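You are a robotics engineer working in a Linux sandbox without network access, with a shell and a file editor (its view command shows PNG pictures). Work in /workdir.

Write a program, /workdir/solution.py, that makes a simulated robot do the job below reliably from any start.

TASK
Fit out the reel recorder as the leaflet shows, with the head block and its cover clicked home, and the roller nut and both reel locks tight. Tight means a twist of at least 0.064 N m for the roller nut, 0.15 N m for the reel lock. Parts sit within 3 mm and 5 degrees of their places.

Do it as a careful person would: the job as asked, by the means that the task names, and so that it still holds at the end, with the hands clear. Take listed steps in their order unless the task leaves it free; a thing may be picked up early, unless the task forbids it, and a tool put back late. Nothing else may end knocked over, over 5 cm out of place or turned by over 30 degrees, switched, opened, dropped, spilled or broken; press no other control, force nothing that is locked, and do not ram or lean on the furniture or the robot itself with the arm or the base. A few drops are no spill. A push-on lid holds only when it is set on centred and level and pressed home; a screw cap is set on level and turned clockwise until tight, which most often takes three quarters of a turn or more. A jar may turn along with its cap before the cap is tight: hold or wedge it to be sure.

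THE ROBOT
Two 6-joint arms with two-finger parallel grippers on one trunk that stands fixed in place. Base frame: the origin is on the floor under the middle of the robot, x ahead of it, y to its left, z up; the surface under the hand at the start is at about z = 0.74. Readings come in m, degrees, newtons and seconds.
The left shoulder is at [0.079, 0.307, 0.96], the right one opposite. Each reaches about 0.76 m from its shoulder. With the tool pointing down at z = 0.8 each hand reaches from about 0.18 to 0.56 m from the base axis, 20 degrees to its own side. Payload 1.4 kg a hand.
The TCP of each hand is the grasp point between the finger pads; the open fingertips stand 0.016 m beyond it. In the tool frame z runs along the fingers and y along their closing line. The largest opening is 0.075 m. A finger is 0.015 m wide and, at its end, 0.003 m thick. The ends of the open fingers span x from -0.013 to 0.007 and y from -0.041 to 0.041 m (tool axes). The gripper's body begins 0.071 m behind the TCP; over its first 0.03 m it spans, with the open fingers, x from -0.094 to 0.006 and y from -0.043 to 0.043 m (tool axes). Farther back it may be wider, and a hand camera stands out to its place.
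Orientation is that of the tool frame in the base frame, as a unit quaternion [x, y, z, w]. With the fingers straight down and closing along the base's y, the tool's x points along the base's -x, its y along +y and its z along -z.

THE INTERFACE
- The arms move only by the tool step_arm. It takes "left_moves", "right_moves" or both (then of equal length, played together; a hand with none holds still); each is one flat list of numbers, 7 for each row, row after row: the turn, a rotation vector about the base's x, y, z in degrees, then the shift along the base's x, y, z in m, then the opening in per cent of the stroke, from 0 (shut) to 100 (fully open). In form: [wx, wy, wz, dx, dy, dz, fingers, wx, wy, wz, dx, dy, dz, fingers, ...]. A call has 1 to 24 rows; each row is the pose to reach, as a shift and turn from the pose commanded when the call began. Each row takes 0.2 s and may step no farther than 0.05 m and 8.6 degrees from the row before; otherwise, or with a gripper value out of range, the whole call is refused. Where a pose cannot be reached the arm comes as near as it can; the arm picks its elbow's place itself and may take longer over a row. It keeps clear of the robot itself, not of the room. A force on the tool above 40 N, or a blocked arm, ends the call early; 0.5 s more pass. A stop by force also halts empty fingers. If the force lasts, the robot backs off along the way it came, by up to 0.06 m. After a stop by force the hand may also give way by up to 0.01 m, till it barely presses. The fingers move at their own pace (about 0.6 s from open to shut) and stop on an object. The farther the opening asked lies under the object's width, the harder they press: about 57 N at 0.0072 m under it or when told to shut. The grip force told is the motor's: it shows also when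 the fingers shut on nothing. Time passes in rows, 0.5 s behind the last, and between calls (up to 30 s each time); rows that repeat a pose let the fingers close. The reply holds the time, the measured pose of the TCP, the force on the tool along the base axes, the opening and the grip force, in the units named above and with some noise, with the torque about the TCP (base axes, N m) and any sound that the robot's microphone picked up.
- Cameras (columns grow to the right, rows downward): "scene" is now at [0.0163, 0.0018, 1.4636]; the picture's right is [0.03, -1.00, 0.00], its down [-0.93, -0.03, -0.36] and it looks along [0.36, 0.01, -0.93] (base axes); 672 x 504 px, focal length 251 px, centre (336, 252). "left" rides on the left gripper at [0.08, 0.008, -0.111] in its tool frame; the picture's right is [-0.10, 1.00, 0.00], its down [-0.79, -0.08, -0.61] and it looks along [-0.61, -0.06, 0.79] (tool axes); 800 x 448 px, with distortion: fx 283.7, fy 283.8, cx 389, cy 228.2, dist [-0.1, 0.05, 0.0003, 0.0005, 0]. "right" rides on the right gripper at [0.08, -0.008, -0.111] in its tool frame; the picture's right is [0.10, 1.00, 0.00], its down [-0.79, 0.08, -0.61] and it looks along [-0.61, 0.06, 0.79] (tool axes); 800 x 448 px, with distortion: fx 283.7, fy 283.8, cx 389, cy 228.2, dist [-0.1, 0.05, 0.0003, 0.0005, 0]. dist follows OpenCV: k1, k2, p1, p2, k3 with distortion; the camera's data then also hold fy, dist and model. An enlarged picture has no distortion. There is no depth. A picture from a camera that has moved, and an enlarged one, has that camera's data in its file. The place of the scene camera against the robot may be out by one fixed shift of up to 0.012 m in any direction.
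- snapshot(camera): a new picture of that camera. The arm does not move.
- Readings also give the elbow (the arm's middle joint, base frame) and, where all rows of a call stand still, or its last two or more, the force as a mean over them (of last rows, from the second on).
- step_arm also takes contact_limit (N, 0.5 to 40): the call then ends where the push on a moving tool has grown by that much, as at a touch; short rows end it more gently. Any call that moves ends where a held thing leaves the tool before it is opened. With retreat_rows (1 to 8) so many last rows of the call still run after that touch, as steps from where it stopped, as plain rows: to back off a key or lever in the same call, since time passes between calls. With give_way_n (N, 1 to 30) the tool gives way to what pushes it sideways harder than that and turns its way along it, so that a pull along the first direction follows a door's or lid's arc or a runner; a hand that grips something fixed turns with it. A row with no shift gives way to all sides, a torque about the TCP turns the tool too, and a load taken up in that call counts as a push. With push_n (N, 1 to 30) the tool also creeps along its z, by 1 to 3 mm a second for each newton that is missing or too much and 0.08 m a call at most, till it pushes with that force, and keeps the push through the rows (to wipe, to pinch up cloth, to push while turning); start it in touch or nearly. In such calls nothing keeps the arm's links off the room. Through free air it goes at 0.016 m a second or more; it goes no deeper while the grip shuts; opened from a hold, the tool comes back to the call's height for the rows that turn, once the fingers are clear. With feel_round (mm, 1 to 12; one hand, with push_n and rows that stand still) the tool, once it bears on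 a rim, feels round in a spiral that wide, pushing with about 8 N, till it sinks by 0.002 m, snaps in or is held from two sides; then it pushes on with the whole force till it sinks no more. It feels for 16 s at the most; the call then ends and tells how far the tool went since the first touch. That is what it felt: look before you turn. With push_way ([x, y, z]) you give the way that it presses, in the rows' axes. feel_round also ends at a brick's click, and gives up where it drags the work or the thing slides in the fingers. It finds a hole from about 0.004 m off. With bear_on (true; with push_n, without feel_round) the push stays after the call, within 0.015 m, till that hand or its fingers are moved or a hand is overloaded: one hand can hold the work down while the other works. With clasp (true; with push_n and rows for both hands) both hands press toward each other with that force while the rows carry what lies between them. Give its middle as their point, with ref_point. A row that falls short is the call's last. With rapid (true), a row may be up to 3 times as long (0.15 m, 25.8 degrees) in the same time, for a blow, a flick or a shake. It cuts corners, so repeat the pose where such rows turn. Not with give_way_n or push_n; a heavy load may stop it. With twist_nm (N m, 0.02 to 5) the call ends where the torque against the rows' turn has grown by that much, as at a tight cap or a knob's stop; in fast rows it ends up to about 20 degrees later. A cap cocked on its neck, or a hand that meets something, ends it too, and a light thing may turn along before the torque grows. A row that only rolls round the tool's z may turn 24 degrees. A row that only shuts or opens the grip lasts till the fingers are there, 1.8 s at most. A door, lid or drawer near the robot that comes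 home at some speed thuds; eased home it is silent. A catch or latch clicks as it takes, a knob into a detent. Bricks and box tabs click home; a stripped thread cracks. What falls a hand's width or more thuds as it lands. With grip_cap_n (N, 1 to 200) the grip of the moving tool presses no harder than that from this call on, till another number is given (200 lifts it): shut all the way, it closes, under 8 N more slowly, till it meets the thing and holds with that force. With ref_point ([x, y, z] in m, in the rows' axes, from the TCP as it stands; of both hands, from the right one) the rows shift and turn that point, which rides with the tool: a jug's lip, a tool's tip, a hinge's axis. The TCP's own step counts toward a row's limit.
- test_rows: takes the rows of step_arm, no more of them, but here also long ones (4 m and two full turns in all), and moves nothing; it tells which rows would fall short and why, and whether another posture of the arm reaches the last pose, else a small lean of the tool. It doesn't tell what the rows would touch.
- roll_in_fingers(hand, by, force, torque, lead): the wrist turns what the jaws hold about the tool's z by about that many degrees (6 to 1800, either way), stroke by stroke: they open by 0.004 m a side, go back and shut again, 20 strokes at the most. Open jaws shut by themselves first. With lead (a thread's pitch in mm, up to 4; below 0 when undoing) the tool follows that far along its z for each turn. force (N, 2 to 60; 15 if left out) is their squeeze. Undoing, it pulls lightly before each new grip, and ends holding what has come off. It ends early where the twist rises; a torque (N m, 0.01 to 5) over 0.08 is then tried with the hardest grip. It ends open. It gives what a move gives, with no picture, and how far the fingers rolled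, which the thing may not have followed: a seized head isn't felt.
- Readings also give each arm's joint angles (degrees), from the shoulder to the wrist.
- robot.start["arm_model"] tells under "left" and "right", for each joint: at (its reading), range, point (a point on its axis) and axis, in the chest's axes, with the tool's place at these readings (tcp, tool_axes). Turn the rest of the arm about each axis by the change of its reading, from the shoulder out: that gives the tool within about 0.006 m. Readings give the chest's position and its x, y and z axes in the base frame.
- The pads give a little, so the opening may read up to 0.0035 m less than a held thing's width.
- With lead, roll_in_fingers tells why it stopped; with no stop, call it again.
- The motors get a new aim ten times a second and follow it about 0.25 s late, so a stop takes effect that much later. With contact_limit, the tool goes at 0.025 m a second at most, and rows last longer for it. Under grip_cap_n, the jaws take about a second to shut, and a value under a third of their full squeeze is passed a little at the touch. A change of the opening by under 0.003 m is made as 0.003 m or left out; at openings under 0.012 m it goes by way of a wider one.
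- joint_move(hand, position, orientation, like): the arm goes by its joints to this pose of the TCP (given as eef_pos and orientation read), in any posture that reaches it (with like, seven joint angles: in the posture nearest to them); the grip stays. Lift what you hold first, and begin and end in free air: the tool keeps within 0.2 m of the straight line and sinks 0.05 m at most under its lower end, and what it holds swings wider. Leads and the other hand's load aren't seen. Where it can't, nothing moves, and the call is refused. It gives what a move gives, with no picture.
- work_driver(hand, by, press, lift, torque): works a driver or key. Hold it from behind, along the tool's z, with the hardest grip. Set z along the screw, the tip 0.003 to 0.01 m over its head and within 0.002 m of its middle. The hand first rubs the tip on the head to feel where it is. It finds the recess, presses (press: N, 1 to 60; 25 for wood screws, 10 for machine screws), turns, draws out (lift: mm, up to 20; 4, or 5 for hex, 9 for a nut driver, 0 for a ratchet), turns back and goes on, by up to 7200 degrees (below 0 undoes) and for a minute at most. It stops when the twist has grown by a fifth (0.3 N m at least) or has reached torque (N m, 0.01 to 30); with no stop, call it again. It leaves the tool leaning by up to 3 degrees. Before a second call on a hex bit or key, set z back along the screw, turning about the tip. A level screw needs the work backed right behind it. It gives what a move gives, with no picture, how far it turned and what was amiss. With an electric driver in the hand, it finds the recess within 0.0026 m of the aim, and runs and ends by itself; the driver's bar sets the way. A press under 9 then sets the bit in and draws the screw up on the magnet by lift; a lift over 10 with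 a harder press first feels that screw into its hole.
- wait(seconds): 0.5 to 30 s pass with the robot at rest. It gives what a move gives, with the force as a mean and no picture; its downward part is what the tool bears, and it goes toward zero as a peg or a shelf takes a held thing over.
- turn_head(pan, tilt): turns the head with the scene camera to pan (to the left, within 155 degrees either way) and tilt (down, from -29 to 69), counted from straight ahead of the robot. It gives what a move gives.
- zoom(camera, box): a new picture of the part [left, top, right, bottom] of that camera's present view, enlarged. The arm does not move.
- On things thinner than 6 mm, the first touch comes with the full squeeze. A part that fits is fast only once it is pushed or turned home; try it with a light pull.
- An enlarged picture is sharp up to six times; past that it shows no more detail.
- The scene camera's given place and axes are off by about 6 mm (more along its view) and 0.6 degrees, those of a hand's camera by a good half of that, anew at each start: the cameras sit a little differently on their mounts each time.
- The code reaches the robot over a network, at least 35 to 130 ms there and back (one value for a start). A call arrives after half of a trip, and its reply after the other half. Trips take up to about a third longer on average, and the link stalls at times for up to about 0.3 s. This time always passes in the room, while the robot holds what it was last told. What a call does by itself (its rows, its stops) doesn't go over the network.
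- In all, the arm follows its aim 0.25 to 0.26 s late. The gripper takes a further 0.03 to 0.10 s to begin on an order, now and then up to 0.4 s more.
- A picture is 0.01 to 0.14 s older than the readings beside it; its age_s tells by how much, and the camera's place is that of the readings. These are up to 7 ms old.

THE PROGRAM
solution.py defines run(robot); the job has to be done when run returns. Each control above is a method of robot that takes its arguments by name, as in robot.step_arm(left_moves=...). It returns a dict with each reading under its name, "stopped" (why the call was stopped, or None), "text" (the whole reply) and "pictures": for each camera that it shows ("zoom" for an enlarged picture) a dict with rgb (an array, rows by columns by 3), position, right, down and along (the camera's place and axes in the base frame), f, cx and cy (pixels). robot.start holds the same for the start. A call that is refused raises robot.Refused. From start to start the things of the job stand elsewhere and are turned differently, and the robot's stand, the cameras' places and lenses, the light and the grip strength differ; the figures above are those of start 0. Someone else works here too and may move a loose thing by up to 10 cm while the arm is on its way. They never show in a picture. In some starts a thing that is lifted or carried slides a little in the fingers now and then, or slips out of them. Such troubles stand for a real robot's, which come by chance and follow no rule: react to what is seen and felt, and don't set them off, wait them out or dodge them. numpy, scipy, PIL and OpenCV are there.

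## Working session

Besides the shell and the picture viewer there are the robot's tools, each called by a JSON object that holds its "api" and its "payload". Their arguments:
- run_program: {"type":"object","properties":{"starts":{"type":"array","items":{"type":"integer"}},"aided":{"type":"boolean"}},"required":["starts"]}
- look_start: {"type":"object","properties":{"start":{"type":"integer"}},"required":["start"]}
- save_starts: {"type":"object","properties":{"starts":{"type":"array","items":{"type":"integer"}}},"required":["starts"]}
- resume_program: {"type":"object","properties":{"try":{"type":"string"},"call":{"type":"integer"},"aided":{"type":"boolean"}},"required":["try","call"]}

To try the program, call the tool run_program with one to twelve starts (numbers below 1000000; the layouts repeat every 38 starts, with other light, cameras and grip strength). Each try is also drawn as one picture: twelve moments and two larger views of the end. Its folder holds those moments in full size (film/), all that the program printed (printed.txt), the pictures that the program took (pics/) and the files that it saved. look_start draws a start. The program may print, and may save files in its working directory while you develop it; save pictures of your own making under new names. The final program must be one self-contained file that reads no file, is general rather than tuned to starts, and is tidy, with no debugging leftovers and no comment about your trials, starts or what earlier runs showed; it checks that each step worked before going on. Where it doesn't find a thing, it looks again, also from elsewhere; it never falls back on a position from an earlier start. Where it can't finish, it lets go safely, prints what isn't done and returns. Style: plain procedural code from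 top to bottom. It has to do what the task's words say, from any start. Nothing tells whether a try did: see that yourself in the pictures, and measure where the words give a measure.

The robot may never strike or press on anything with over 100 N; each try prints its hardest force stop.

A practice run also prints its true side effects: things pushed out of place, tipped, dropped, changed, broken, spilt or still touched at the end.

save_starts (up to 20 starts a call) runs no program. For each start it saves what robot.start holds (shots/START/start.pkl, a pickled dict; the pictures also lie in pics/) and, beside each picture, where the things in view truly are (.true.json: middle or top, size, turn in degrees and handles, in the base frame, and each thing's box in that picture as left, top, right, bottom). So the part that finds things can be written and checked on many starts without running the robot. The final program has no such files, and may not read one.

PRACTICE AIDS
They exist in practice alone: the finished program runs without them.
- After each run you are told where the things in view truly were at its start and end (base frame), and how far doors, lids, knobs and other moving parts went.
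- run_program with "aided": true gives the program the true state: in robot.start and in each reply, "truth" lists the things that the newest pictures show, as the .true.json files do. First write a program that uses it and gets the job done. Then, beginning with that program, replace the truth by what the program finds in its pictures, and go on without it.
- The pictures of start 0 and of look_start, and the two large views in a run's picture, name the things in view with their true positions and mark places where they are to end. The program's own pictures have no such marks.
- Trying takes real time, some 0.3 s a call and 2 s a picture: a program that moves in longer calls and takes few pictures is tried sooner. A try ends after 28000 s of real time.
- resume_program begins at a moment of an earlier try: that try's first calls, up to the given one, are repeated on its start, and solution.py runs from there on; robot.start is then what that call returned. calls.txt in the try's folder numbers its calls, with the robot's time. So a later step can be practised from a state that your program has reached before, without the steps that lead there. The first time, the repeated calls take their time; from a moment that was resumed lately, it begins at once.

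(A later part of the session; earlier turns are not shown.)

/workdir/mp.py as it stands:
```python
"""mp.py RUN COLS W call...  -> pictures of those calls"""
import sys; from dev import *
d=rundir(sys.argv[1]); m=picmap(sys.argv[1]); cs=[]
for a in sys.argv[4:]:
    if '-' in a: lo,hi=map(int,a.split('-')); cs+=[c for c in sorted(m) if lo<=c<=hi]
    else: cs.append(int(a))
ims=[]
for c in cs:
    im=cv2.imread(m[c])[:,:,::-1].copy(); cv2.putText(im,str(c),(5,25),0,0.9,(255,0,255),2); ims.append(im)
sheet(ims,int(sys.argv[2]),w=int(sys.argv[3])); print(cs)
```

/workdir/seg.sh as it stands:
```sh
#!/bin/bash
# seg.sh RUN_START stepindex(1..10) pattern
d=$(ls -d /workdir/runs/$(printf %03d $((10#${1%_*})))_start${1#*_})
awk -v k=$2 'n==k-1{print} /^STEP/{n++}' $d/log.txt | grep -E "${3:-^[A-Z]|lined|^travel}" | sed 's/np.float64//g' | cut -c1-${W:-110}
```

View /workdir/tmp/m.png

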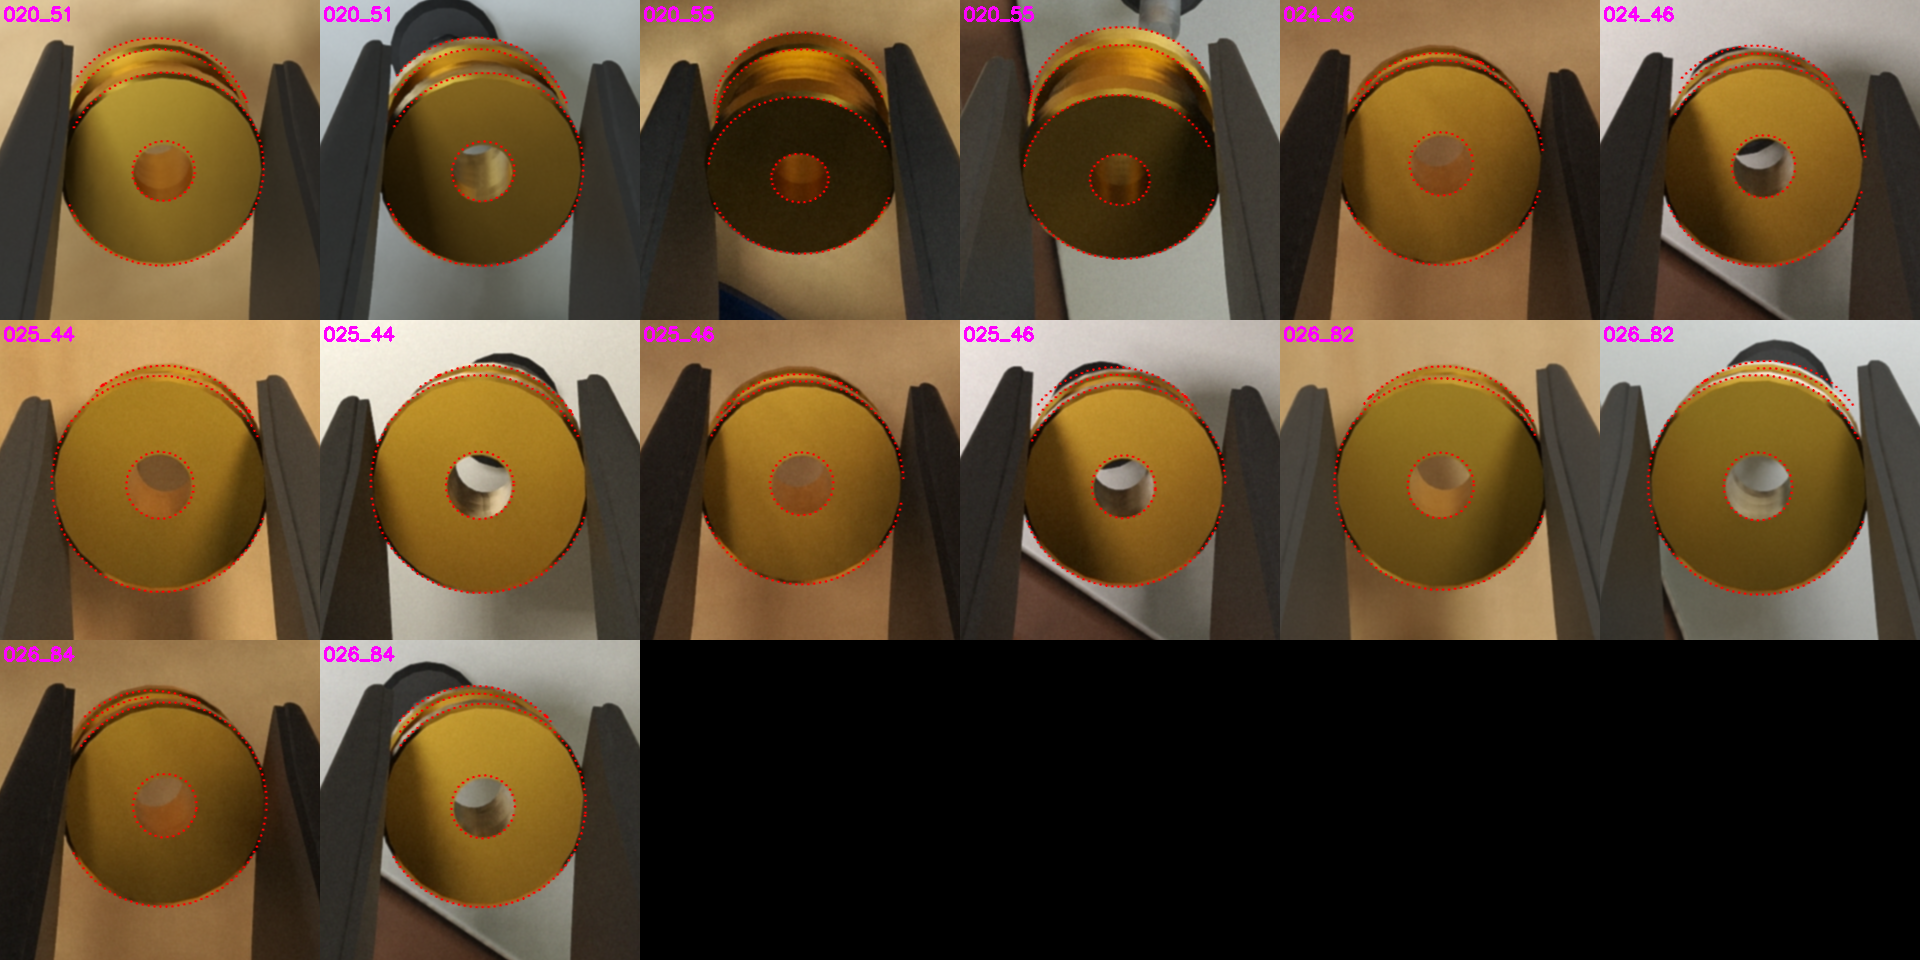

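```bash
cd /workdir; python3 mp.py 26_83 3 600 536-545 578-583; W=170 ./seg.sh 26_83 7 '^\[|settle|CONTACT|lined' | sed -n '45,90p' | cut -c1-130; grep -h "gripped" runs/02[56]_*/log.txt | sed 's/.* op //' | awk '$1>43 && $1<56{printf "%s ",$1}'
```

```text
[539, 540, 544, 545, 578, 579, 583]
[597 t948 r send5] p [365.71 140.62 872.4 ] lag [ 0.04 -0.13  0.53 -0.61  0.5  -0.02] F [0.5, 0.1, 0.3] op 50.5  
  settle 1 [-1.43 -0.93 -6.37  0.55  0.89  0.23]
[598 t950 r send5] p [362.25 137.35 861.48] lag [-0.06  0.8  -0.06  0.31 -0.73 -0.64] F [2.2, 2.5, 1.2] op 50.5  
  settle 2 [ 0.87  0.73  4.63  1.95 -0.23  0.  ]
[599 t951 r send5] p [362.98 137.72 863.35] lag [-0.02 -2.06 -0.03 -0.1  -0.08 -0.64] F [5.3, 7.4, -1.5] op 50.5  
  settle 3 [ 0.31  0.67  2.76  1.77  0.18 -0.65]
  settle 0 [ 0.23 -0.06  5.66  2.01  0.05 -0.46]
[601 t953 r send5] p [363.34 137.62 869.01] lag [ 0.04 -2.03  0.54 -0.7  -0.01 -0.  ] F [8.4, 11.3, 1.5] op 50.5  
  settle 1 [ 0.61  1.06 -0.01  1.78  0.22 -0.41]
[602 t955 r send5] p [363.45 137.92 868.76] lag [ 0.01  0.19 -0.9  -0.28 -0.02  0.45] F [0.3, -1.0, 0.2] op 50.5  
  settle 2 [0.44 0.65 0.23 1.65 0.21 0.07]
[603 t956 r send5] p [365.07 139.49 876.47] lag [ 0.03 -0.17  1.58 -1.05  0.05 -0.43] F [-6.1, -6.8, -1.7] op 50.5  
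  settle 3 [-0.22  0.37 -7.51  1.03  0.77 -0.44]
  settle 0 [ 0.35  1.12 -9.58  0.84  0.77 -0.67]
[605 t958 r send5] p [363.29 137.58 863.59] lag [-0.01  1.03 -0.25 -0.81 -0.03  0.7 ] F [-5.2, -8.3, -0.7] op 50.5  
  settle 1 [ 0.57  0.94  3.36  2.02 -0.24 -0.14]
[606 t960 r send5] p [366.03 142.   871.76] lag [-0.05 -0.18  0.34 -0.3  -0.02  0.8 ] F [2.4, 2.5, 0.3] op 50.5  
  settle 2 [-1.28 -2.3  -4.87  0.88  0.62 -0.12]
[607 t961 r send5] p [362.4  137.39 863.01] lag [-0.02 -0.18 -0.26  0.17  0.01  0.08] F [-1.3, -1.0, -0.5] op 50.5  
  settle 3 [ 1.43  1.07  3.94  2.18 -0.34 -0.23]
  settle 0 [ 0.97  0.34  4.91  2.26 -0.25 -0.02]
[609 t963 r send5] p [363.69 138.26 869.35] lag [ 0.02 -2.16  1.08 -0.84 -0.03 -0.59] F [-1.6, -3.0, -2.9] op 50.5  
  settle 1 [ 0.44  0.56 -1.45  1.83  0.24 -0.47]
[610 t965 r send5] p [366.66 141.93 875.46] lag [ 0.04 -0.17  1.16 -0.8   0.03  0.84] F [-1.4, -3.2, 0.1] op 50.5  
  settle 2 [-1.9  -2.3  -7.61  0.78  0.96 -0.35]
[611 t966 r send5] p [363.93 138.12 866.57] lag [ 0.02 -0.21  0.35 -0.62 -0.    0.62] F [-0.5, -0.4, 1.2] op 50.5  
  settle 3 [-0.15  0.18  1.34  1.9   0.04 -0.06]
  settle 0 [ 0.52  0.64  1.03  1.91 -0.04 -0.39]
[613 t968 r send5] p [365.14 140.26 869.26] lag [-0.04 -0.16  0.43 -0.78 -0.01  0.87] F [-3.8, -3.8, -0.8] op 50.5  
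  settle 1 [-0.44 -1.16 -1.68  1.4   0.36 -0.4 ]
[614 t970 r send5] p [362.59 137.39 862.82] lag [-0.02 -0.14 -0.49  0.36 -0.    0.61] F [-0.3, -1.3, -1.0] op 50.5  
  settle 2 [ 1.42  0.76  4.8   2.26 -0.37 -0.13]
[615 t971 r send5] p [364.73 138.5  865.63] lag [ 0.05 -2.18  0.35 -0.91  0.56  0.03] F [4.5, 4.9, -0.5] op 50.5  
  settle 3 [-0.51  0.07  1.98  1.9   0.15 -0.06]
  lined up 4 roll -53
[617 t973 r send5] p [364.58 138.54 862.85] lag [ 0.02  1.69 -0.71  0.5   0.1  -0.03] F [0.1, 1.1, 3.5] op 50.5  
[618 t975 r send5] p [364.3  138.44 861.74] lag [-0.05  2.97  0.94  0.8   0.55  0.01] F [4.5, 6.8, 9.4] op 50.5  
CONTACT red reel [-0.53 -0.98 -0.32  1.88  0.19 -0.18]
[621 t977 r send5] p [363.97 137.71 860.36] lag [-0.03  5.13  2.17  1.4   1.45 -0.02] F [2.8, 3.8, 15.7] op 50.5  
[622 t978 r send5] p [364.47 139.31 866.69] lag [ 0.02  0.12  1.14 -0.67  0.25 -0.09] F [-8.3, -10.5, -1.4] op 50.5  
CONTACT red reel [-0.98 -1.18  3.77  1.63  0.31 -0.03]
[625 t980 r send4] p [364.79 140.02 864.82] lag [-0.01  0.52  0.61 -0.1   0.   -0.03] F [-8.1, -10.3, -1.4] op 50.5  
  settle 0 [-1.53 -2.05  2.12  1.79  0.19  0.01]
[626 t982 r send5] p [362.93 137.54 864.05] lag [-0.01 -2.47  1.48 -0.71 -0.04  0.01] F [7.9, 10.8, 1.5] op 50.5  
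  settle 1 [ 0.38  0.51  2.92  2.42 -0.23 -0.01]
[627 t983 r send5] p [363.98 138.85 871.54] lag [-0.01 -2.08  1.28 -0.94  0.01 -0.47] F [-1.7, -4.0, -2.8] op 50.5  
52.1 50.8 44.0 50.8 43.9 52.0 44.0 51.8 52.1 50.7 44.0 51.8 44.0 51.9 43.9 50.8 44.0 49.6 44.0 50.9 50.9 43.8 50.7 43.9 51.8 43.9 52.2 51.1 44.0 52.0 43.9 49.8 43.9 52.0 43.9 52.2 50.9 44.0 52.1 51.0 44.0 52.1 50.5 50.9 43.2 49.8 44.1 49.8 44.0 
```

View /workdir/tmp/m.png

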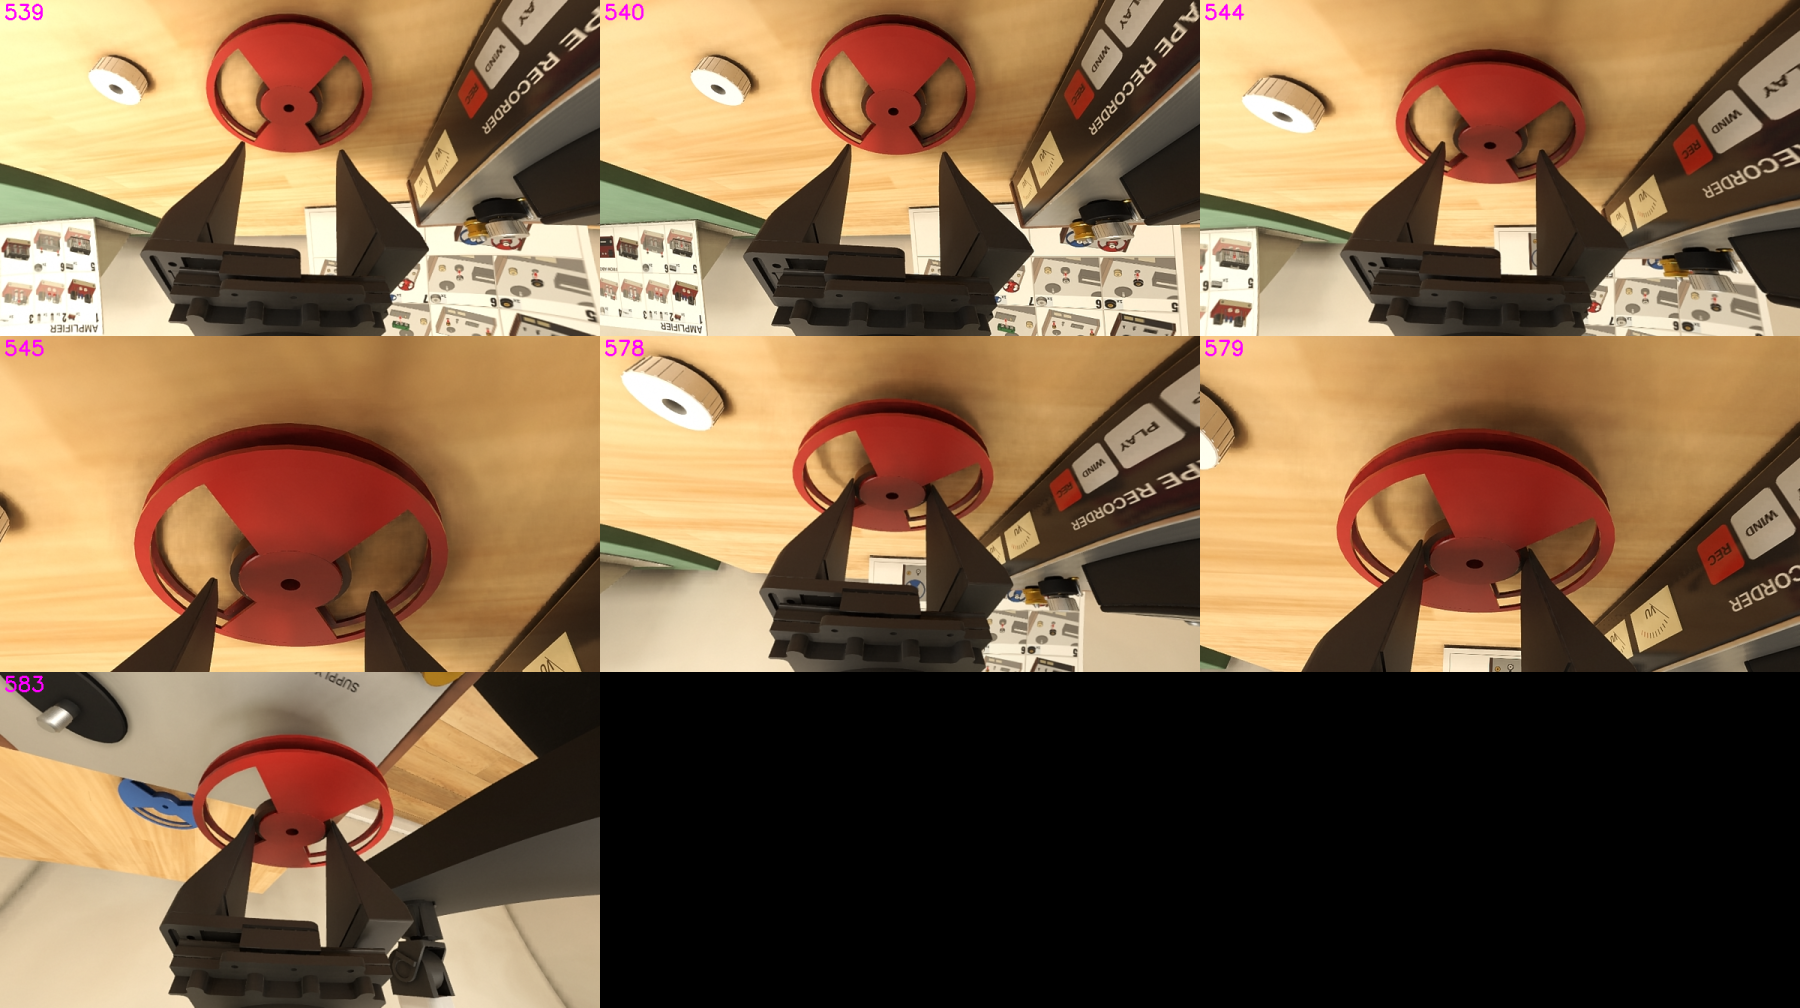

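```bash
cd /workdir; for d in runs/02[56]_*; do echo -n "${d: -3}: "; grep "lined up" $d/log.txt | awk '{printf "%s",$3}'; echo; done; python3 - <<'E'
import glob,re,numpy as np
# lag of joints 2,3,4 after nudges, by run and hand
for d in sorted(glob.glob('/workdir/runs/026_*')):
    L=open(d+'/log.txt').read().split('\n'); R={'l':[],'r':[]}
    for i,l in enumerate(L):
        m=re.match(r'\[\d+ t\d+ (.) send\d+\] p .*? lag \[(.*?)\]',l)
        if m and L[i+1].startswith('  settle'): R[m[1]].append([float(x) for x in m[2].split()])
    print(d[-2:],*[h+' '+' '.join('%.1f/%.1f'%(np.median(c[c<-0.35]) if (c<-0.35).any() else 0,np.median(c[c>0.2]) if (c>0.2).any() else 0) for c in np.array(R[h]).T[1:5]) for h in 'lr' if R[h]],sep='   ')
E
```

```text
t39: 13142212432223131324
t40: 221223142312132232213
t42: 12212324122223242312
t43: 11213442414112313413242424
t44: 1342233111333221213
t46: 2341332241222321212
t48: 33131312231233222211
t49: 2214322213231423342322
t52: 2413232343441444131312
t53: 132322233244122314141124
t56: 4312341213132233442224
t57: 23121412122414341322
t76: 123223122211122222212
t77: 22121433131322111312
t78: 13132324234412241313
t79: 142113321211213121213
t80: 12142233112233231313
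t81: 1214
t82: 4112112322314221313
t83: 13133242213131444444224144
t84: 1144
t85: 13121414232344132242
t86: 14222434231334211211
t87: 131322241312244432234
76   l -1.8/1.1 -1.2/0.7 -0.7/0.7 -0.6/0.6   r -1.7/1.2 -1.0/0.6 -0.8/0.6 -0.6/0.5
77   l -1.6/1.4 -1.1/0.8 -0.7/0.8 -0.6/0.6   r -1.7/1.1 -1.0/0.8 -0.8/0.7 -0.7/0.6
78   l -1.5/1.1 -0.9/0.7 -0.7/0.5 -0.5/0.6   r -1.5/1.1 -0.9/0.7 -0.7/0.6 -0.7/0.6
79   l -1.6/1.2 -1.1/0.7 -0.6/0.8 -0.6/0.6   r -1.7/1.1 -1.0/0.7 -0.7/0.7 -0.6/0.6
80   l -1.4/1.0 -1.0/0.8 -0.7/0.6 -0.7/0.7   r 0.0/1.3 0.0/0.6 -0.7/0.0 0.0/0.6
81   l -1.4/1.0 -1.0/0.7 -0.8/0.4 -0.7/0.4   r -1.6/1.0 -0.9/1.0 -1.2/0.5 -0.6/0.7
82   l -1.4/1.0 -1.0/0.6 -0.7/1.2 -0.6/0.7   r -1.5/1.1 -1.1/0.7 -0.8/0.6 -0.6/0.7
83   l -1.7/1.4 -1.3/0.7 -0.9/0.8 -0.7/0.8   r -1.7/1.1 -0.8/0.9 -0.8/0.6 -0.7/0.7
84   l -1.0/0.8 -1.0/0.6 -0.7/0.6 -0.6/0.7   r 0.0/1.3 -0.5/0.6 -2.3/0.0 -0.6/2.1
85   l -1.6/1.2 -1.0/0.7 -0.8/0.6 -0.8/0.8   r -1.8/1.3 -1.1/0.6 -0.8/0.7 -0.6/0.6
86   l -1.4/1.0 -0.8/0.6 -0.8/0.6 -0.7/0.7   r -1.7/1.3 -1.0/0.6 -0.9/0.7 -0.7/0.7
87   l -1.5/1.2 -1.0/0.6 -0.6/0.6 -0.7/0.6   r -1.8/1.2 -0.6/0.7 -0.8/1.0 -0.7/0.5
```

```bash
cd /workdir && ls && wc -l src/* && cat src/j_job*
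```

```text
__pycache__
build.py
core.py
ct.sh
dev.py
devlib.txt
ed.py
exp1.py
exp2.py
exp3.py
kin0.py
lg.sh
lib0.py
mc.py
mont.py
mp.py
pfit.py
pics
runs
seg.sh
shots
solution.py
solution_020.py
solution_025.py
src
src_020
src_024
src_025
st.py
start0
tmp
vis0.py
   86 src/a_geometry.py
  144 src/b_shapes.py
  185 src/c_vision.py
  108 src/d_arm.py
  149 src/e_motion.py
  112 src/f_looking.py
  338 src/g_planning.py
  193 src/h_survey.py
  423 src/i_handling.py
  112 src/j_job.py
 1850 total


# ---------------------------------------------------------------- the job

def set_up(robot):
    job = SimpleNamespace(robot=robot, reply=robot.start, arms=[make_arm(robot.start, hand) for hand in HANDS], table=TABLE_HEIGHT,
                          recorder=None, leaflet=None, scene_fix=np.eye(4), calibration=np.zeros(21), clicked=False, poor_views=[])
    job.parts = [SimpleNamespace(name=name, kind=KINDS[name], seat=shift(*np.array(seat) * MM), pin=pin * MM, lead=lead * MM, torque=torque,
                                 clicks=name.startswith("head"), pose=None, seated=False, home=False, turned=0.0, done=False)
                 for name, seat, pin, lead, torque in STEPS]
    for arm in job.arms:
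        fit_mount(arm, prepare(robot.start["pictures"][arm.hand]))
    return job


def choose_twin(job, part):
    """Of two like parts, takes for this seat the one that makes both moves easier."""
    twin = next((other for other in loose_parts(job) if other is not part and other.kind is part.kind and other.pose is not None), None)
    if twin:
        before = plan_move(job, part).cost + plan_move(job, twin).cost
        part.pose, twin.pose = twin.pose, part.pose
        if plan_move(job, part).cost + plan_move(job, twin).cost > before:
            part.pose, twin.pose = twin.pose, part.pose


def bring(job, part):
    """One go at getting a part from the table onto its pin; gives the arm that did it."""
    if part.pose is None and not find_again(job, part):
        return None
    choose_twin(job, part)
    plan = plan_move(job, part)
    note("PLAN", part.name, plan.arm.hand, plan.hold and round(plan.hold.pitch / DEG), round(plan.cost, 1), plan.stop is not None, "call", job.robot.n)  # DEV
    if not np.isfinite(plan.cost):
        part.pose = None
    elif plan.hold is None:
        drag(job, part, plan)
    elif not pick_up(job, part, plan):
        return None
    elif plan.stop is not None:
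        set_down(job, plan.arm, plan.stop)
    elif put_on(job, plan.arm, part):
        let_go(job, plan.arm)
        return plan.arm
    else:
        put_back(job, plan.arm)
    return None


def put_back(job, arm):
    if has_part(arm):
        set_down(job, arm, arm.source)
    else:
        let_go(job, arm)


def make_fast(job, arm, part):
    """Screws a part on its pin tight, or sees to it that it is home."""
    if part.lead:
        part.seated = True
        return any(part.seated and screw_down(job, part) for _ in range(3))
    for attempt in range(4):
        seen = check_fitted(job, arm, part)
        if seen is None or (job.clicked if part.clicks else part.home and (attempt or seen.height < 0.0065)):
            return seen is not None
        plan = plan_press(job, part)
        if attempt == 3 or not np.isfinite(plan.cost):
            break
        press_again(job, part, plan)
        arm = plan.arm
    return False


def install(job, part):
    for _ in range(12):
        if job.robot.n > 2200: break  # DEV
        arm = bring(job, part)
        if arm and make_fast(job, arm, part):
            return True
        if part.seated:
            break
    return False


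def do_steps(job):
    if not survey_furniture(job) or not calibrate_arms(job):
        print("The recorder or its leaflet was not found.")
        return
    survey_parts(job, job.parts)
    corners = [part.pose[:2, 3] for part in job.parts if part.pose is not None]
    job.ground = ConvexHull(np.vstack(corners + [recorder_body(job)[0].points[:, :2]])).equations
    for part in job.parts:
        part.done = install(job, part)
        report(job, part)  # DEV
        if not part.done:
            return


def run(robot):
    robot = Counter(robot)  # DEV
    job = set_up(robot)
    try:
        do_steps(job)
    except robot.Refused as refusal:
        print(f"The robot refused a call: {refusal}")
    for arm in job.arms:
        if arm.held:
            put_back(job, arm)
        elif arm.hold and has_part(arm):
            let_go(job, arm)
        park(job, arm)
    undone = [part.name for part in job.parts if not part.done]
    print("Not done: " + ", ".join(undone) if undone else "All parts are fitted.")
```

```bash
cd /workdir && cat src/i_handling*
```

```text
# ---------------------------------------------------------------- taking a part up and setting it down

def held_blockers(arm):
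    return placed(plain_shape(arm.held.kind), inv(arm.mount) @ arm.holding, True) if arm.held else []


def see_lying(job, arm, part, reach):
    """Measures a part on the table from the hand above it."""
    rest(job)
    kind, view = part.kind, look(job, arm)
    close = enlarge(job, arm.hand, view, apply(part.pose, box_corners(kind, reach + 0.004)))
    blockers, guess = view.hand + placed(furniture(job), inv(view.pose)), inv(view.pose) @ part.pose
    yaws = np.arange(-9, 10, 3) * DEG if kind.period else (0.0,)
    flips = (0, math.pi) if kind.period > math.pi else (0,)
    fits = [fit_part(close, kind, guess @ turn("z", flip), [0.01, 0.01, 0.004, 0.015, 0.015, 0.06], blockers, reach, yaws) for flip in flips]
    fit = max(fits, key=lambda each: each.share)
    match = likeness(top_colour(close, kind, fit.pose), top_view(job, [view], 0.006).table, kind.colour)
    pose = view.pose @ fit.pose
    note("  lying", part.name, [round(each.share, 2) for each in fits], fit.count, "match", round(match, 2), tw(inv(part.pose) @ pose), "z", round(pose[2, 3], 4))  # DEV
    if fit.share < (0.5 if match > 0.02 else 0.8) or abs(pose[2, 3] - job.table) > 0.018:
        return False
    part.pose = upright(*pose[:3, 3], heading(pose))
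    return True


def see_held(job, arm, view):
    """Measures how the part lies in the fingers; looks farther round if it has slid."""
    kind = arm.held.kind
    close = enlarge(job, arm.hand, view, apply(held_pose(arm), box_corners(kind, 0.008)))
    guess, spread = inv(arm.mount) @ arm.holding, [0.003] * 3 + [0.05] * 3
    fit = fit_part(close, kind, guess, spread, view.hand, 0.003)
    if fit.share < 0.7:
        for tip in (-20, -10, 0, 10, 20):
            other = fit_part(close, kind, inv(arm.mount) @ turn("y", tip * DEG) @ arm.holding, spread, view.hand, 0.01)
            fit = max(fit, other, key=lambda each: each.share - 0.05 * (each is other))
    note("  held", round(fit.share, 2), fit.count, tw(inv(guess) @ fit.pose))  # DEV
    if fit.share > 0.45:
        arm.holding = arm.mount @ fit.pose
    return fit.share > 0.45


def take_hold(job, arm, pose, hold, force):
    """Closes the fingers on a part that stands at this pose."""
    arm.hold = hold
    straight(job, arm, pose @ hold.tool, 0.008)
    if (tool_pose(arm) - pose @ hold.tool)[2, 3] > BLOCKED:
        return False
    settle(job, arm, pose, inv(hold.tool), (0.0015, 0.0018, 1.5 * DEG, hold.slack), tries=3)
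    arm.holding = inv(hold.tool)
    arm.holding[[0, 2], 3] = (inv(tool_pose(arm)) @ pose)[[0, 2], 3]
    grip(job, arm, 0, grip_cap_n=force)
    trace(job, arm, "gripped")  # DEV
    return has_part(arm)


def let_go(job, arm, rise=0.035):
    arm.held = None
    grip(job, arm, max(arm.hold.opening, arm.opening + 0.008))
    take_bearings(job, arm)
    straight(job, arm, shift(0, 0, rise) @ tool_pose(arm), 0.012)
    rest(job)


def look_closer(job, arm, part, tool, reach):
    """Measures a part that is to be reached with this tool pose; if it does not show, its place becomes unknown."""
    if see_lying(job, arm, part, reach):
        return True
    avoid(job, arm, tool)
    part.pose = None
    return False


def pick_up(job, part, plan):
    """Takes a part from the table.  Where it is not found, or is lost, its place becomes unknown."""
    arm, hold, part.pose = plan.arm, plan.hold, plan.pose
    tool = part.pose @ hold.tool
    make_room(job, arm)
    arm.fingers = 100 * hold.opening / STROKE
    if not travel(job, arm, shift(0, 0, 0.05) @ tool):
        avoid(job, arm, tool)
        return False
    for reach in (0.025, 0.005):
        if not look_closer(job, arm, part, tool, reach) or abs(wrap(heading(part.pose) - heading(plan.pose))) > 30 * DEG:
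            return False
        if angles_for(arm, part.pose @ hold.tool)[2] < min(22 * DEG, angles_for(arm, tool)[2] - 4 * DEG):
            return False
        if reach > 0.01:
            above = shift(0, 0, part.kind.height - part.kind.low + 0.005) @ part.pose
            straight(job, arm, above @ hold.tool)
            settle(job, arm, above, inv(hold.tool), (0.002, 0.003, 1.5 * DEG, hold.slack))
    lying, part.pose = part.pose, None
    if take_hold(job, arm, lying, hold, 30):
        arm.held, arm.source = part, upright(*lying[:2, 3], job.table, heading(lying))
        straight(job, arm, shift(0, 0, 0.025) @ tool_pose(arm))
        rest(job)
        if has_part(arm) and see_held(job, arm, look(job, arm)):
            return True
        straight(job, arm, shift(0, 0, -0.025) @ tool_pose(arm))
    avoid(job, arm, tool)
    let_go(job, arm)
    return False


def drag(job, part, plan):
    """Draws a part over the table with the shut fingers hooked behind it."""
    arm, tips = plan.arm, shift(0, 0, 0.016)

    def tools():
        return drag_tools(arm, part, plan.stop, plan.style[None])[:, 0]

    def over(height):
        first = tools()[0]
        return shift(0, 0, (part.pose - first @ tips)[2, 3] + part.kind.height + height) @ first

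    make_room(job, arm)
    arm.fingers = 0.0
    send(job, arm, [arm.aim] * 4, grip_cap_n=10)
    travel(job, arm, over(0.04))
    for reach, height in ((0.02, 0.015), (0.006, 0.006)):
        if not look_closer(job, arm, part, tools()[0], reach):
            return
        straight(job, arm, over(height), 0.008)
    settle(job, arm, over(0.006) @ tips, tips, (0.0015, 0.004, 4 * DEG, 5 * DEG), tries=4)
    straight(job, arm, tools()[0], 0.003, down=0.5)
    path, back = tools(), (part.pose - plan.stop)[:2, 3]
    if (tool_pose(arm) - path[0])[2, 3] < BLOCKED:
        follow(job, arm, within_reach(arm, path, LEAST_BEND / 2), 0.005, down=1.0)
        part.pose = plan.stop
    straight(job, arm, shift(*back / norm(back) * 0.004, 0.05) @ tool_pose(arm), 0.01)
    avoid(job, arm, path[0])
    if not see_lying(job, arm, part, 0.03):
        part.pose = None


def set_down(job, arm, spot):
    """Stands the held part on the table."""
    part = arm.held
    travel(job, arm, shift(0, 0, 0.02) @ spot @ inv(arm.holding))
    rest(job)
    if has_part(arm):
        see_held(job, arm, look(job, arm))
        straight(job, arm, shift(0, 0, -0.004) @ spot @ inv(arm.holding), 0.005, down=1.5)
        part.pose = upright(*held_pose(arm)[:2, 3], job.table, heading(held_pose(arm)))
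    let_go(job, arm)


# ---------------------------------------------------------------- putting a part on its pin

def press_home(job, arm, part, seat, least=14):
    """Slides the held part down its pin and presses it on, harder and harder; tells whether it got down or clicked."""
    goal = shift(0, 0, THREAD_TURNS * part.lead) @ seat
    goal = goal @ turn("z", heading(inv(goal) @ held_pose(arm)) * part.kind.round) @ inv(arm.holding)
    straight(job, arm, goal, 0.004, down=2)
    angles = within_reach(arm, goal, LEAST_BEND / 2)
    if part.clicks:
        arm.fingers = 0.0
        send(job, arm, [arm.aim] * 3, grip_cap_n=200)
    for force in (6,) if part.lead else (8, 14, 20, 26, 32, 38, 44):
        finished = part.clicks and job.clicked or press(job, arm, angles, force)
        short = (tool_pose(arm) - goal)[2, 3] + GIVE * force
        home = job.clicked if part.clicks else short < 0.0025 if part.lead else short < 0.004 and force >= least
        note("  press", force, tw(inv(goal @ arm.holding) @ held_pose(arm)), job.clicked, home)  # DEV
        if home or not finished:
            break
    press(job, arm, (angles + arm.angles) / 2 if home else arm.angles, 0)
    rest(job)
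    return job.clicked if part.clicks else home


def see_seat(job, arm, view, seat, reach=0.0):
    """Places the seat by the deck in this picture, which also goes into the calibration if it was searched for."""
    fit = sight_deck(job, view, reach, held_blockers(arm))
    if fit and reach:
        calibrate(job, arm, view, fit)
    if fit:
        seat.pose = view.pose @ fit.pose @ seat.on_deck
    return fit is not None


def over_seat(part, seat, height):
    """The part's pose so high over its pin, and over the head block where it is to cover that."""
    return shift(0, 0, max(part.pin, BLOCK_TOP) - part.seat[2, 3] + height) @ seat.pose


def choose_seat(job, arm, part):
    """The held part's seat, turned as suits the arm; None if the arm cannot get the part there."""
    poses, unlike = seat_options(job, part)
    things, tools = obstacles(job, part), poses @ inv(arm.holding)
    costs = np.minimum(pose_costs(job, arm, tools, arm.hold.opening, things, 0.035),
                       pose_costs(job, arm, poses @ arm.hold.tool, arm.hold.opening, things, 0.035) + 2)
    costs += unlike + 1.2 * np.cos(angles_for(arm, tools)[:, 5]) ** 2 * (not part.kind.period)
    pose = poses[costs.argmin()]
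    seat = SimpleNamespace(pose=pose, on_deck=inv(job.recorder) @ pose, rise=part.pin - part.seat[2, 3], tried=[], drift=np.zeros(2))
    return seat if costs.min() < np.inf else None


def bring_over_seat(job, arm, part):
    """Carries the part to above its pin and gives its seat; None if the part is lost or the deck does not show."""
    for attempt in range(2):
        seat = choose_seat(job, arm, part)
        make_room(job, arm)
        if seat is None or not travel(job, arm, over_seat(part, seat, 0.025) @ inv(arm.holding)):
            return None
        rest(job)
        view = look(job, arm)
        if not has_part(arm) or not see_held(job, arm, view):
            return None
        if see_seat(job, arm, view, seat, 0.015):
            return seat
        avoid(job, arm, seat.pose @ inv(arm.holding))
        follow_recorder(job)
    return None


def dip(job, arm, seat, spot, allowed):
    """Lines the part up by sight and lowers it onto the pin with the shoulder alone, which keeps the other joints' play out of it."""
    slope = jacobian(arm, arm.angles, held_pose(arm)[:3, 3])[:3, 1]
    slant, top = slope[:2] / slope[2], shift(*spot, seat.rise)
    for attempt in range(5):
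        limits = (allowed * (1 + attempt / 6), 0.0017, 1.2 * DEG, arm.hold.slack / 2)
        if not settle(job, arm, shift(*slant * HOVER, HOVER) @ seat.pose @ top, arm.holding, limits, slant, 3) and attempt:
            break
        see_seat(job, arm, look(job, arm), seat)
    note("  lined up", attempt, "roll %.0f" % (arm.angles[5] / DEG))  # DEV
    drop = (held_pose(arm) - seat.pose @ top)[2, 3] + 0.002
    follow(job, arm, [arm.angles - [0, drop / slope[2], 0, 0, 0, 0]], 0.003)
    press(job, arm, arm.angles, 4)


def see_contact(job, arm, seat):
    """Where the held part's foot is, counted from the top of the pin; None if it has slid in the fingers."""
    view, before = look(job, arm), arm.holding
    see_seat(job, arm, view, seat)
    see_held(job, arm, view)
    old, new = (apply(inv(arm.mount) @ holding, [0, 0, arm.held.kind.height]) for holding in (before, arm.holding))
    if not has_part(arm) or norm(np.cross(old, new)) / norm(old) > 0.0007:
        return None
    arm.holding = before
    note("CONTACT", arm.held.name, tw(inv(seat.pose @ shift(0, 0, seat.rise)) @ held_pose(arm)))  # DEV
    return (inv(seat.pose) @ held_pose(arm))[:3, 3] - [0, 0, seat.rise]


def lift_off(job, arm, seat, height):
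    """Raises the held part straight up to this height over the top of the pin."""
    straight(job, arm, shift(0, 0, max(0.0, (seat.pose - held_pose(arm))[2, 3] + seat.rise + height)) @ tool_pose(arm), 0.006)


def likeliest_spot(seat, ray):
    """Where the pin most likely is, after the spots tried in vain; sight is least sure along the camera's ray."""
    ticks = np.arange(-4, 4.1, 0.25) * MM
    spots = np.stack(np.meshgrid(ticks, ticks), -1).reshape(-1, 2)
    along = (ray @ seat.pose[:3, :2]) / ray[2]
    doubt = 0.0007 ** 2 * np.eye(2) + 0.0005 ** 2 * np.outer(along, along)
    chance = (1 + (spots @ inv(doubt) * spots).sum(1) / 6) ** -4
    for tried in seat.tried:
        chance *= 1 - 0.9 * np.exp(-(norm(spots - tried, axis=1) / 0.001) ** 4)
    return spots[chance.argmax()]


def find_pin(job, arm, part, seat):
    """Gets the part started on its pin.

    One camera tells poorly how far off the held part is, so the part is first stood on the
    pin's top beside its hole: there its height, and with that its distance, is known.
    """
    dip(job, arm, seat, (0.004, 0), 0.001)
    foot = see_contact(job, arm, seat)
    if foot is None or abs(foot[2] - 0.001) > 0.005:
        return foot is not None and foot[2] < 0 and norm(foot[:2]) < 0.005
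    ray = (held_pose(arm) - tool_pose(arm) @ arm.mount)[:3, 3]
    arm.holding = inv(tool_pose(arm)) @ shift(*-ray * foot[2] / ray[2]) @ held_pose(arm)
    for _ in range(5):
        spot = likeliest_spot(seat, ray)
        note("SPOT", spot * 1000, seat.drift * 1000)  # DEV
        lift_off(job, arm, seat, HOVER)
        dip(job, arm, seat, spot - seat.drift, 0.0005)
        foot = see_contact(job, arm, seat)
        if foot is not None and foot[2] > -0.002 and norm(foot[:2] - spot) < 0.0012:
            press(job, arm, arm.angles, 20 if part.clicks else 10)
            press(job, arm, arm.angles, 0)
            if part.clicks and job.clicked:
                return True
            foot = see_contact(job, arm, seat)
        if foot is None or foot[2] < -0.002:
            return foot is not None and norm(foot[:2]) < 0.004
        seat.tried.append(foot[:2])
        seat.drift = np.clip(seat.drift + 0.5 * (foot[:2] - spot), -0.003, 0.003)
    return False


def put_on(job, arm, part):
    """Gets the held part onto its pin and presses it down."""
    seat = bring_over_seat(job, arm, part)
    if seat is None:
        return False
    straight(job, arm, over_seat(part, seat, 0.008) @ inv(arm.holding), 0.008)
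    settle(job, arm, over_seat(part, seat, 0.008), arm.holding, (0.0015, 0.003, 1.5 * DEG, arm.hold.slack), tries=3)
    see_seat(job, arm, look(job, arm), seat)
    for _ in range(2):
        job.clicked = False
        straight(job, arm, seat.pose @ shift(0, 0, seat.rise + 0.007) @ inv(arm.holding), 0.005)
        if find_pin(job, arm, part, seat):
            part.home = press_home(job, arm, part, seat.pose)
            if part.home or not part.lead:
                part.seat = seat.on_deck @ turn("z", heading(inv(seat.pose) @ held_pose(arm)) * part.kind.round)
                return True
        lift_off(job, arm, seat, 0.007)
        if not has_part(arm) or not see_held(job, arm, look(job, arm)):
            break
    avoid(job, arm, tool_pose(arm))
    lift_off(job, arm, seat, 0.035)
    return False


def see_fitted(job, arm, part):
    """Where a part that was let go stands against its seat, and where the seat is; None if it is not on its pin."""
    view, rise = look(job, arm), part.pin - part.seat[2, 3]
    seat = inv(view.pose) @ job.recorder @ part.seat
    part.seated = False
    others = placed(deck_shape(job), inv(view.pose) @ job.recorder, True)
    deck = sight_deck(job, view, 0.01, placed(plain_shape(part.kind), seat @ shift(0, 0, THREAD_TURNS * part.lead / 2), True))
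    seat, play = (deck.pose @ part.seat, 0.0003) if deck else (seat, 0.002)
    close = enlarge(job, arm.hand, view, apply(view.pose @ seat, box_corners(part.kind, 0.012)))
    fits = []
    for play in (play, 0.003):
        spread = [play, play, 0.004, 0.02, 0.02, 0.1 if part.kind.period else 1e-4]
        fits += [refine([close], part.kind.shape, seat @ shift(0, 0, height), spread, view.hand + others, (4, 3, 2, 1.5, 1, 0.6, 0.4))
                 for height in np.arange(0, rise + 0.001, 0.0025)]
        fit = max(fits, key=lambda each: each.share)
        if fit.share > 0.55:
            break
    note("FITTED", part.name, round(fit.share, 2), fit.count, tw(inv(seat) @ fit.pose), part.home)  # DEV
    part.seated = fit.share > 0.4
    return SimpleNamespace(seat=view.pose @ seat, height=np.clip((inv(seat) @ fit.pose)[2, 3], 0, rise)) if part.seated else None


def check_fitted(job, arm, part):
    """Looks for a part on its pin from where the hand is, and then from other sides."""
    seen = see_fitted(job, arm, part)
    for _ in range(2):
        if seen is None:
            avoid(job, arm, tool_pose(arm))
            tools = look_alikes(job.recorder @ part.seat, 0) @ arm.hold.tool
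            tool = tools[pose_costs(job, arm, tools, arm.hold.opening, obstacles(job, part), 0.035).argmin()]
            travel(job, arm, shift(0, 0, 0.04) @ tool)
            rest(job)
            seen = see_fitted(job, arm, part)
    return seen


def press_again(job, part, plan):
    """Takes hold of a part that is not home, and presses it harder."""
    arm = plan.arm
    note("PRESS", arm.hand, round(plan.hold.pitch / DEG), round(plan.cost, 1))  # DEV
    make_room(job, arm)
    arm.hold, arm.fingers = plan.hold, 100 * plan.hold.opening / STROKE
    travel(job, arm, shift(0, 0, 0.035) @ job.recorder @ part.seat @ plan.turned @ plan.hold.tool)
    rest(job)
    seen = see_fitted(job, arm, part)
    if seen and take_hold(job, arm, seen.seat @ shift(0, 0, seen.height) @ plan.turned, plan.hold, 30):
        part.home = press_home(job, arm, part, seen.seat @ plan.turned, 20)
    if not part.home:
        avoid(job, arm, tool_pose(arm))
    let_go(job, arm)


# ---------------------------------------------------------------- screwing

def swing(job, arm, axis, tool, first, last, drop=0.0, **options):
    """Turns the tool round an upright axis from one heading to another."""
    shares = np.linspace(0, 1, int(abs(first - last) / (5 * DEG)) + 2)[1:]
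    poses = np.array([shift(0, 0, -drop * share) @ axis @ turn("z", first + (last - first) * share) @ tool for share in shares])
    return follow(job, arm, within_reach(arm, poses, LEAST_BEND / 2), **options)


def stroke(job, arm, part, plan, axis):
    """Turns the gripped nut as far as the wrist or the twist allows, and lets go of it; gives the angle and whether the twist ended it."""
    tool, middle = plan.hold.tool, plan.first - plan.span / 2
    begin = middle + wrap(heading(inv(axis) @ tool_pose(arm) @ inv(tool)) - middle)
    swing(job, arm, axis, tool, begin, plan.first - plan.span, part.lead * plan.span / (2 * math.pi), down=2, twist_nm=1.5 * part.torque)
    end = middle + wrap(heading(inv(axis) @ tool_pose(arm) @ inv(tool)) - middle)
    stalled = "torque" in (job.reply["stopped"] or "")
    note("  stroke", stalled, "turned %.0f total %.0f" % ((begin - end) / DEG, (part.turned + begin - end) / DEG), job.reply[arm.hand + "_ft_torque"], job.reply["stopped"])  # DEV
    grip(job, arm, plan.hold.opening - 0.004)
    take_bearings(job, arm)
    swing(job, arm, axis, tool, end, plan.first)
    return begin - end, stalled


def screw_down(job, part):
    """Turns a nut down stroke by stroke, till fresh grips cannot turn it with well over the twist asked for.

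    The twist also rises by chance, so the more of the thread is left, the more stalls in a row it takes.
    """
    plan = plan_strokes(job, part)
    if plan is None:
        return False
    arm, thread, stalls = plan.arm, THREAD_TURNS * 2 * math.pi, 0
    note("STROKES", arm.hand, round(plan.hold.pitch / DEG), round(plan.span / DEG), round(plan.cost, 1))  # DEV
    make_room(job, arm)
    arm.hold, arm.fingers = plan.hold, 100 * plan.hold.opening / STROKE
    travel(job, arm, job.recorder @ part.seat @ shift(0, 0, 0.035) @ turn("z", plan.first) @ plan.hold.tool)
    rest(job)
    seen = check_fitted(job, arm, part)
    if seen is None:
        return False
    foot, tight = upright(*seen.seat[:3, 3], heading(seen.seat)), False
    travel(job, arm, foot @ shift(0, 0, 0.035) @ turn("z", plan.first) @ plan.hold.tool)
    for _ in range(int(1.3 * thread / plan.span) + 8):
        axis = foot @ shift(0, 0, 0.0015 + part.lead * max(0.0, thread - part.turned) / (2 * math.pi))
        if tight or not take_hold(job, arm, axis @ turn("z", plan.first), plan.hold, 25):
            break
        angle, stalled = stroke(job, arm, part, plan, axis)
        part.turned += angle
        stalls = stalled * (1 + stalls * (angle < 35 * DEG))
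        tight = stalls >= (2 if part.turned > thread - 10 * DEG else 3 if part.turned > thread - 160 * DEG else 5)
    if not tight:
        avoid(job, arm, tool_pose(arm))
    let_go(job, arm)
    seen = check_fitted(job, arm, part)
    return tight and seen is not None and (part.turned > 0.9 * thread or seen.height < 0.003)
```

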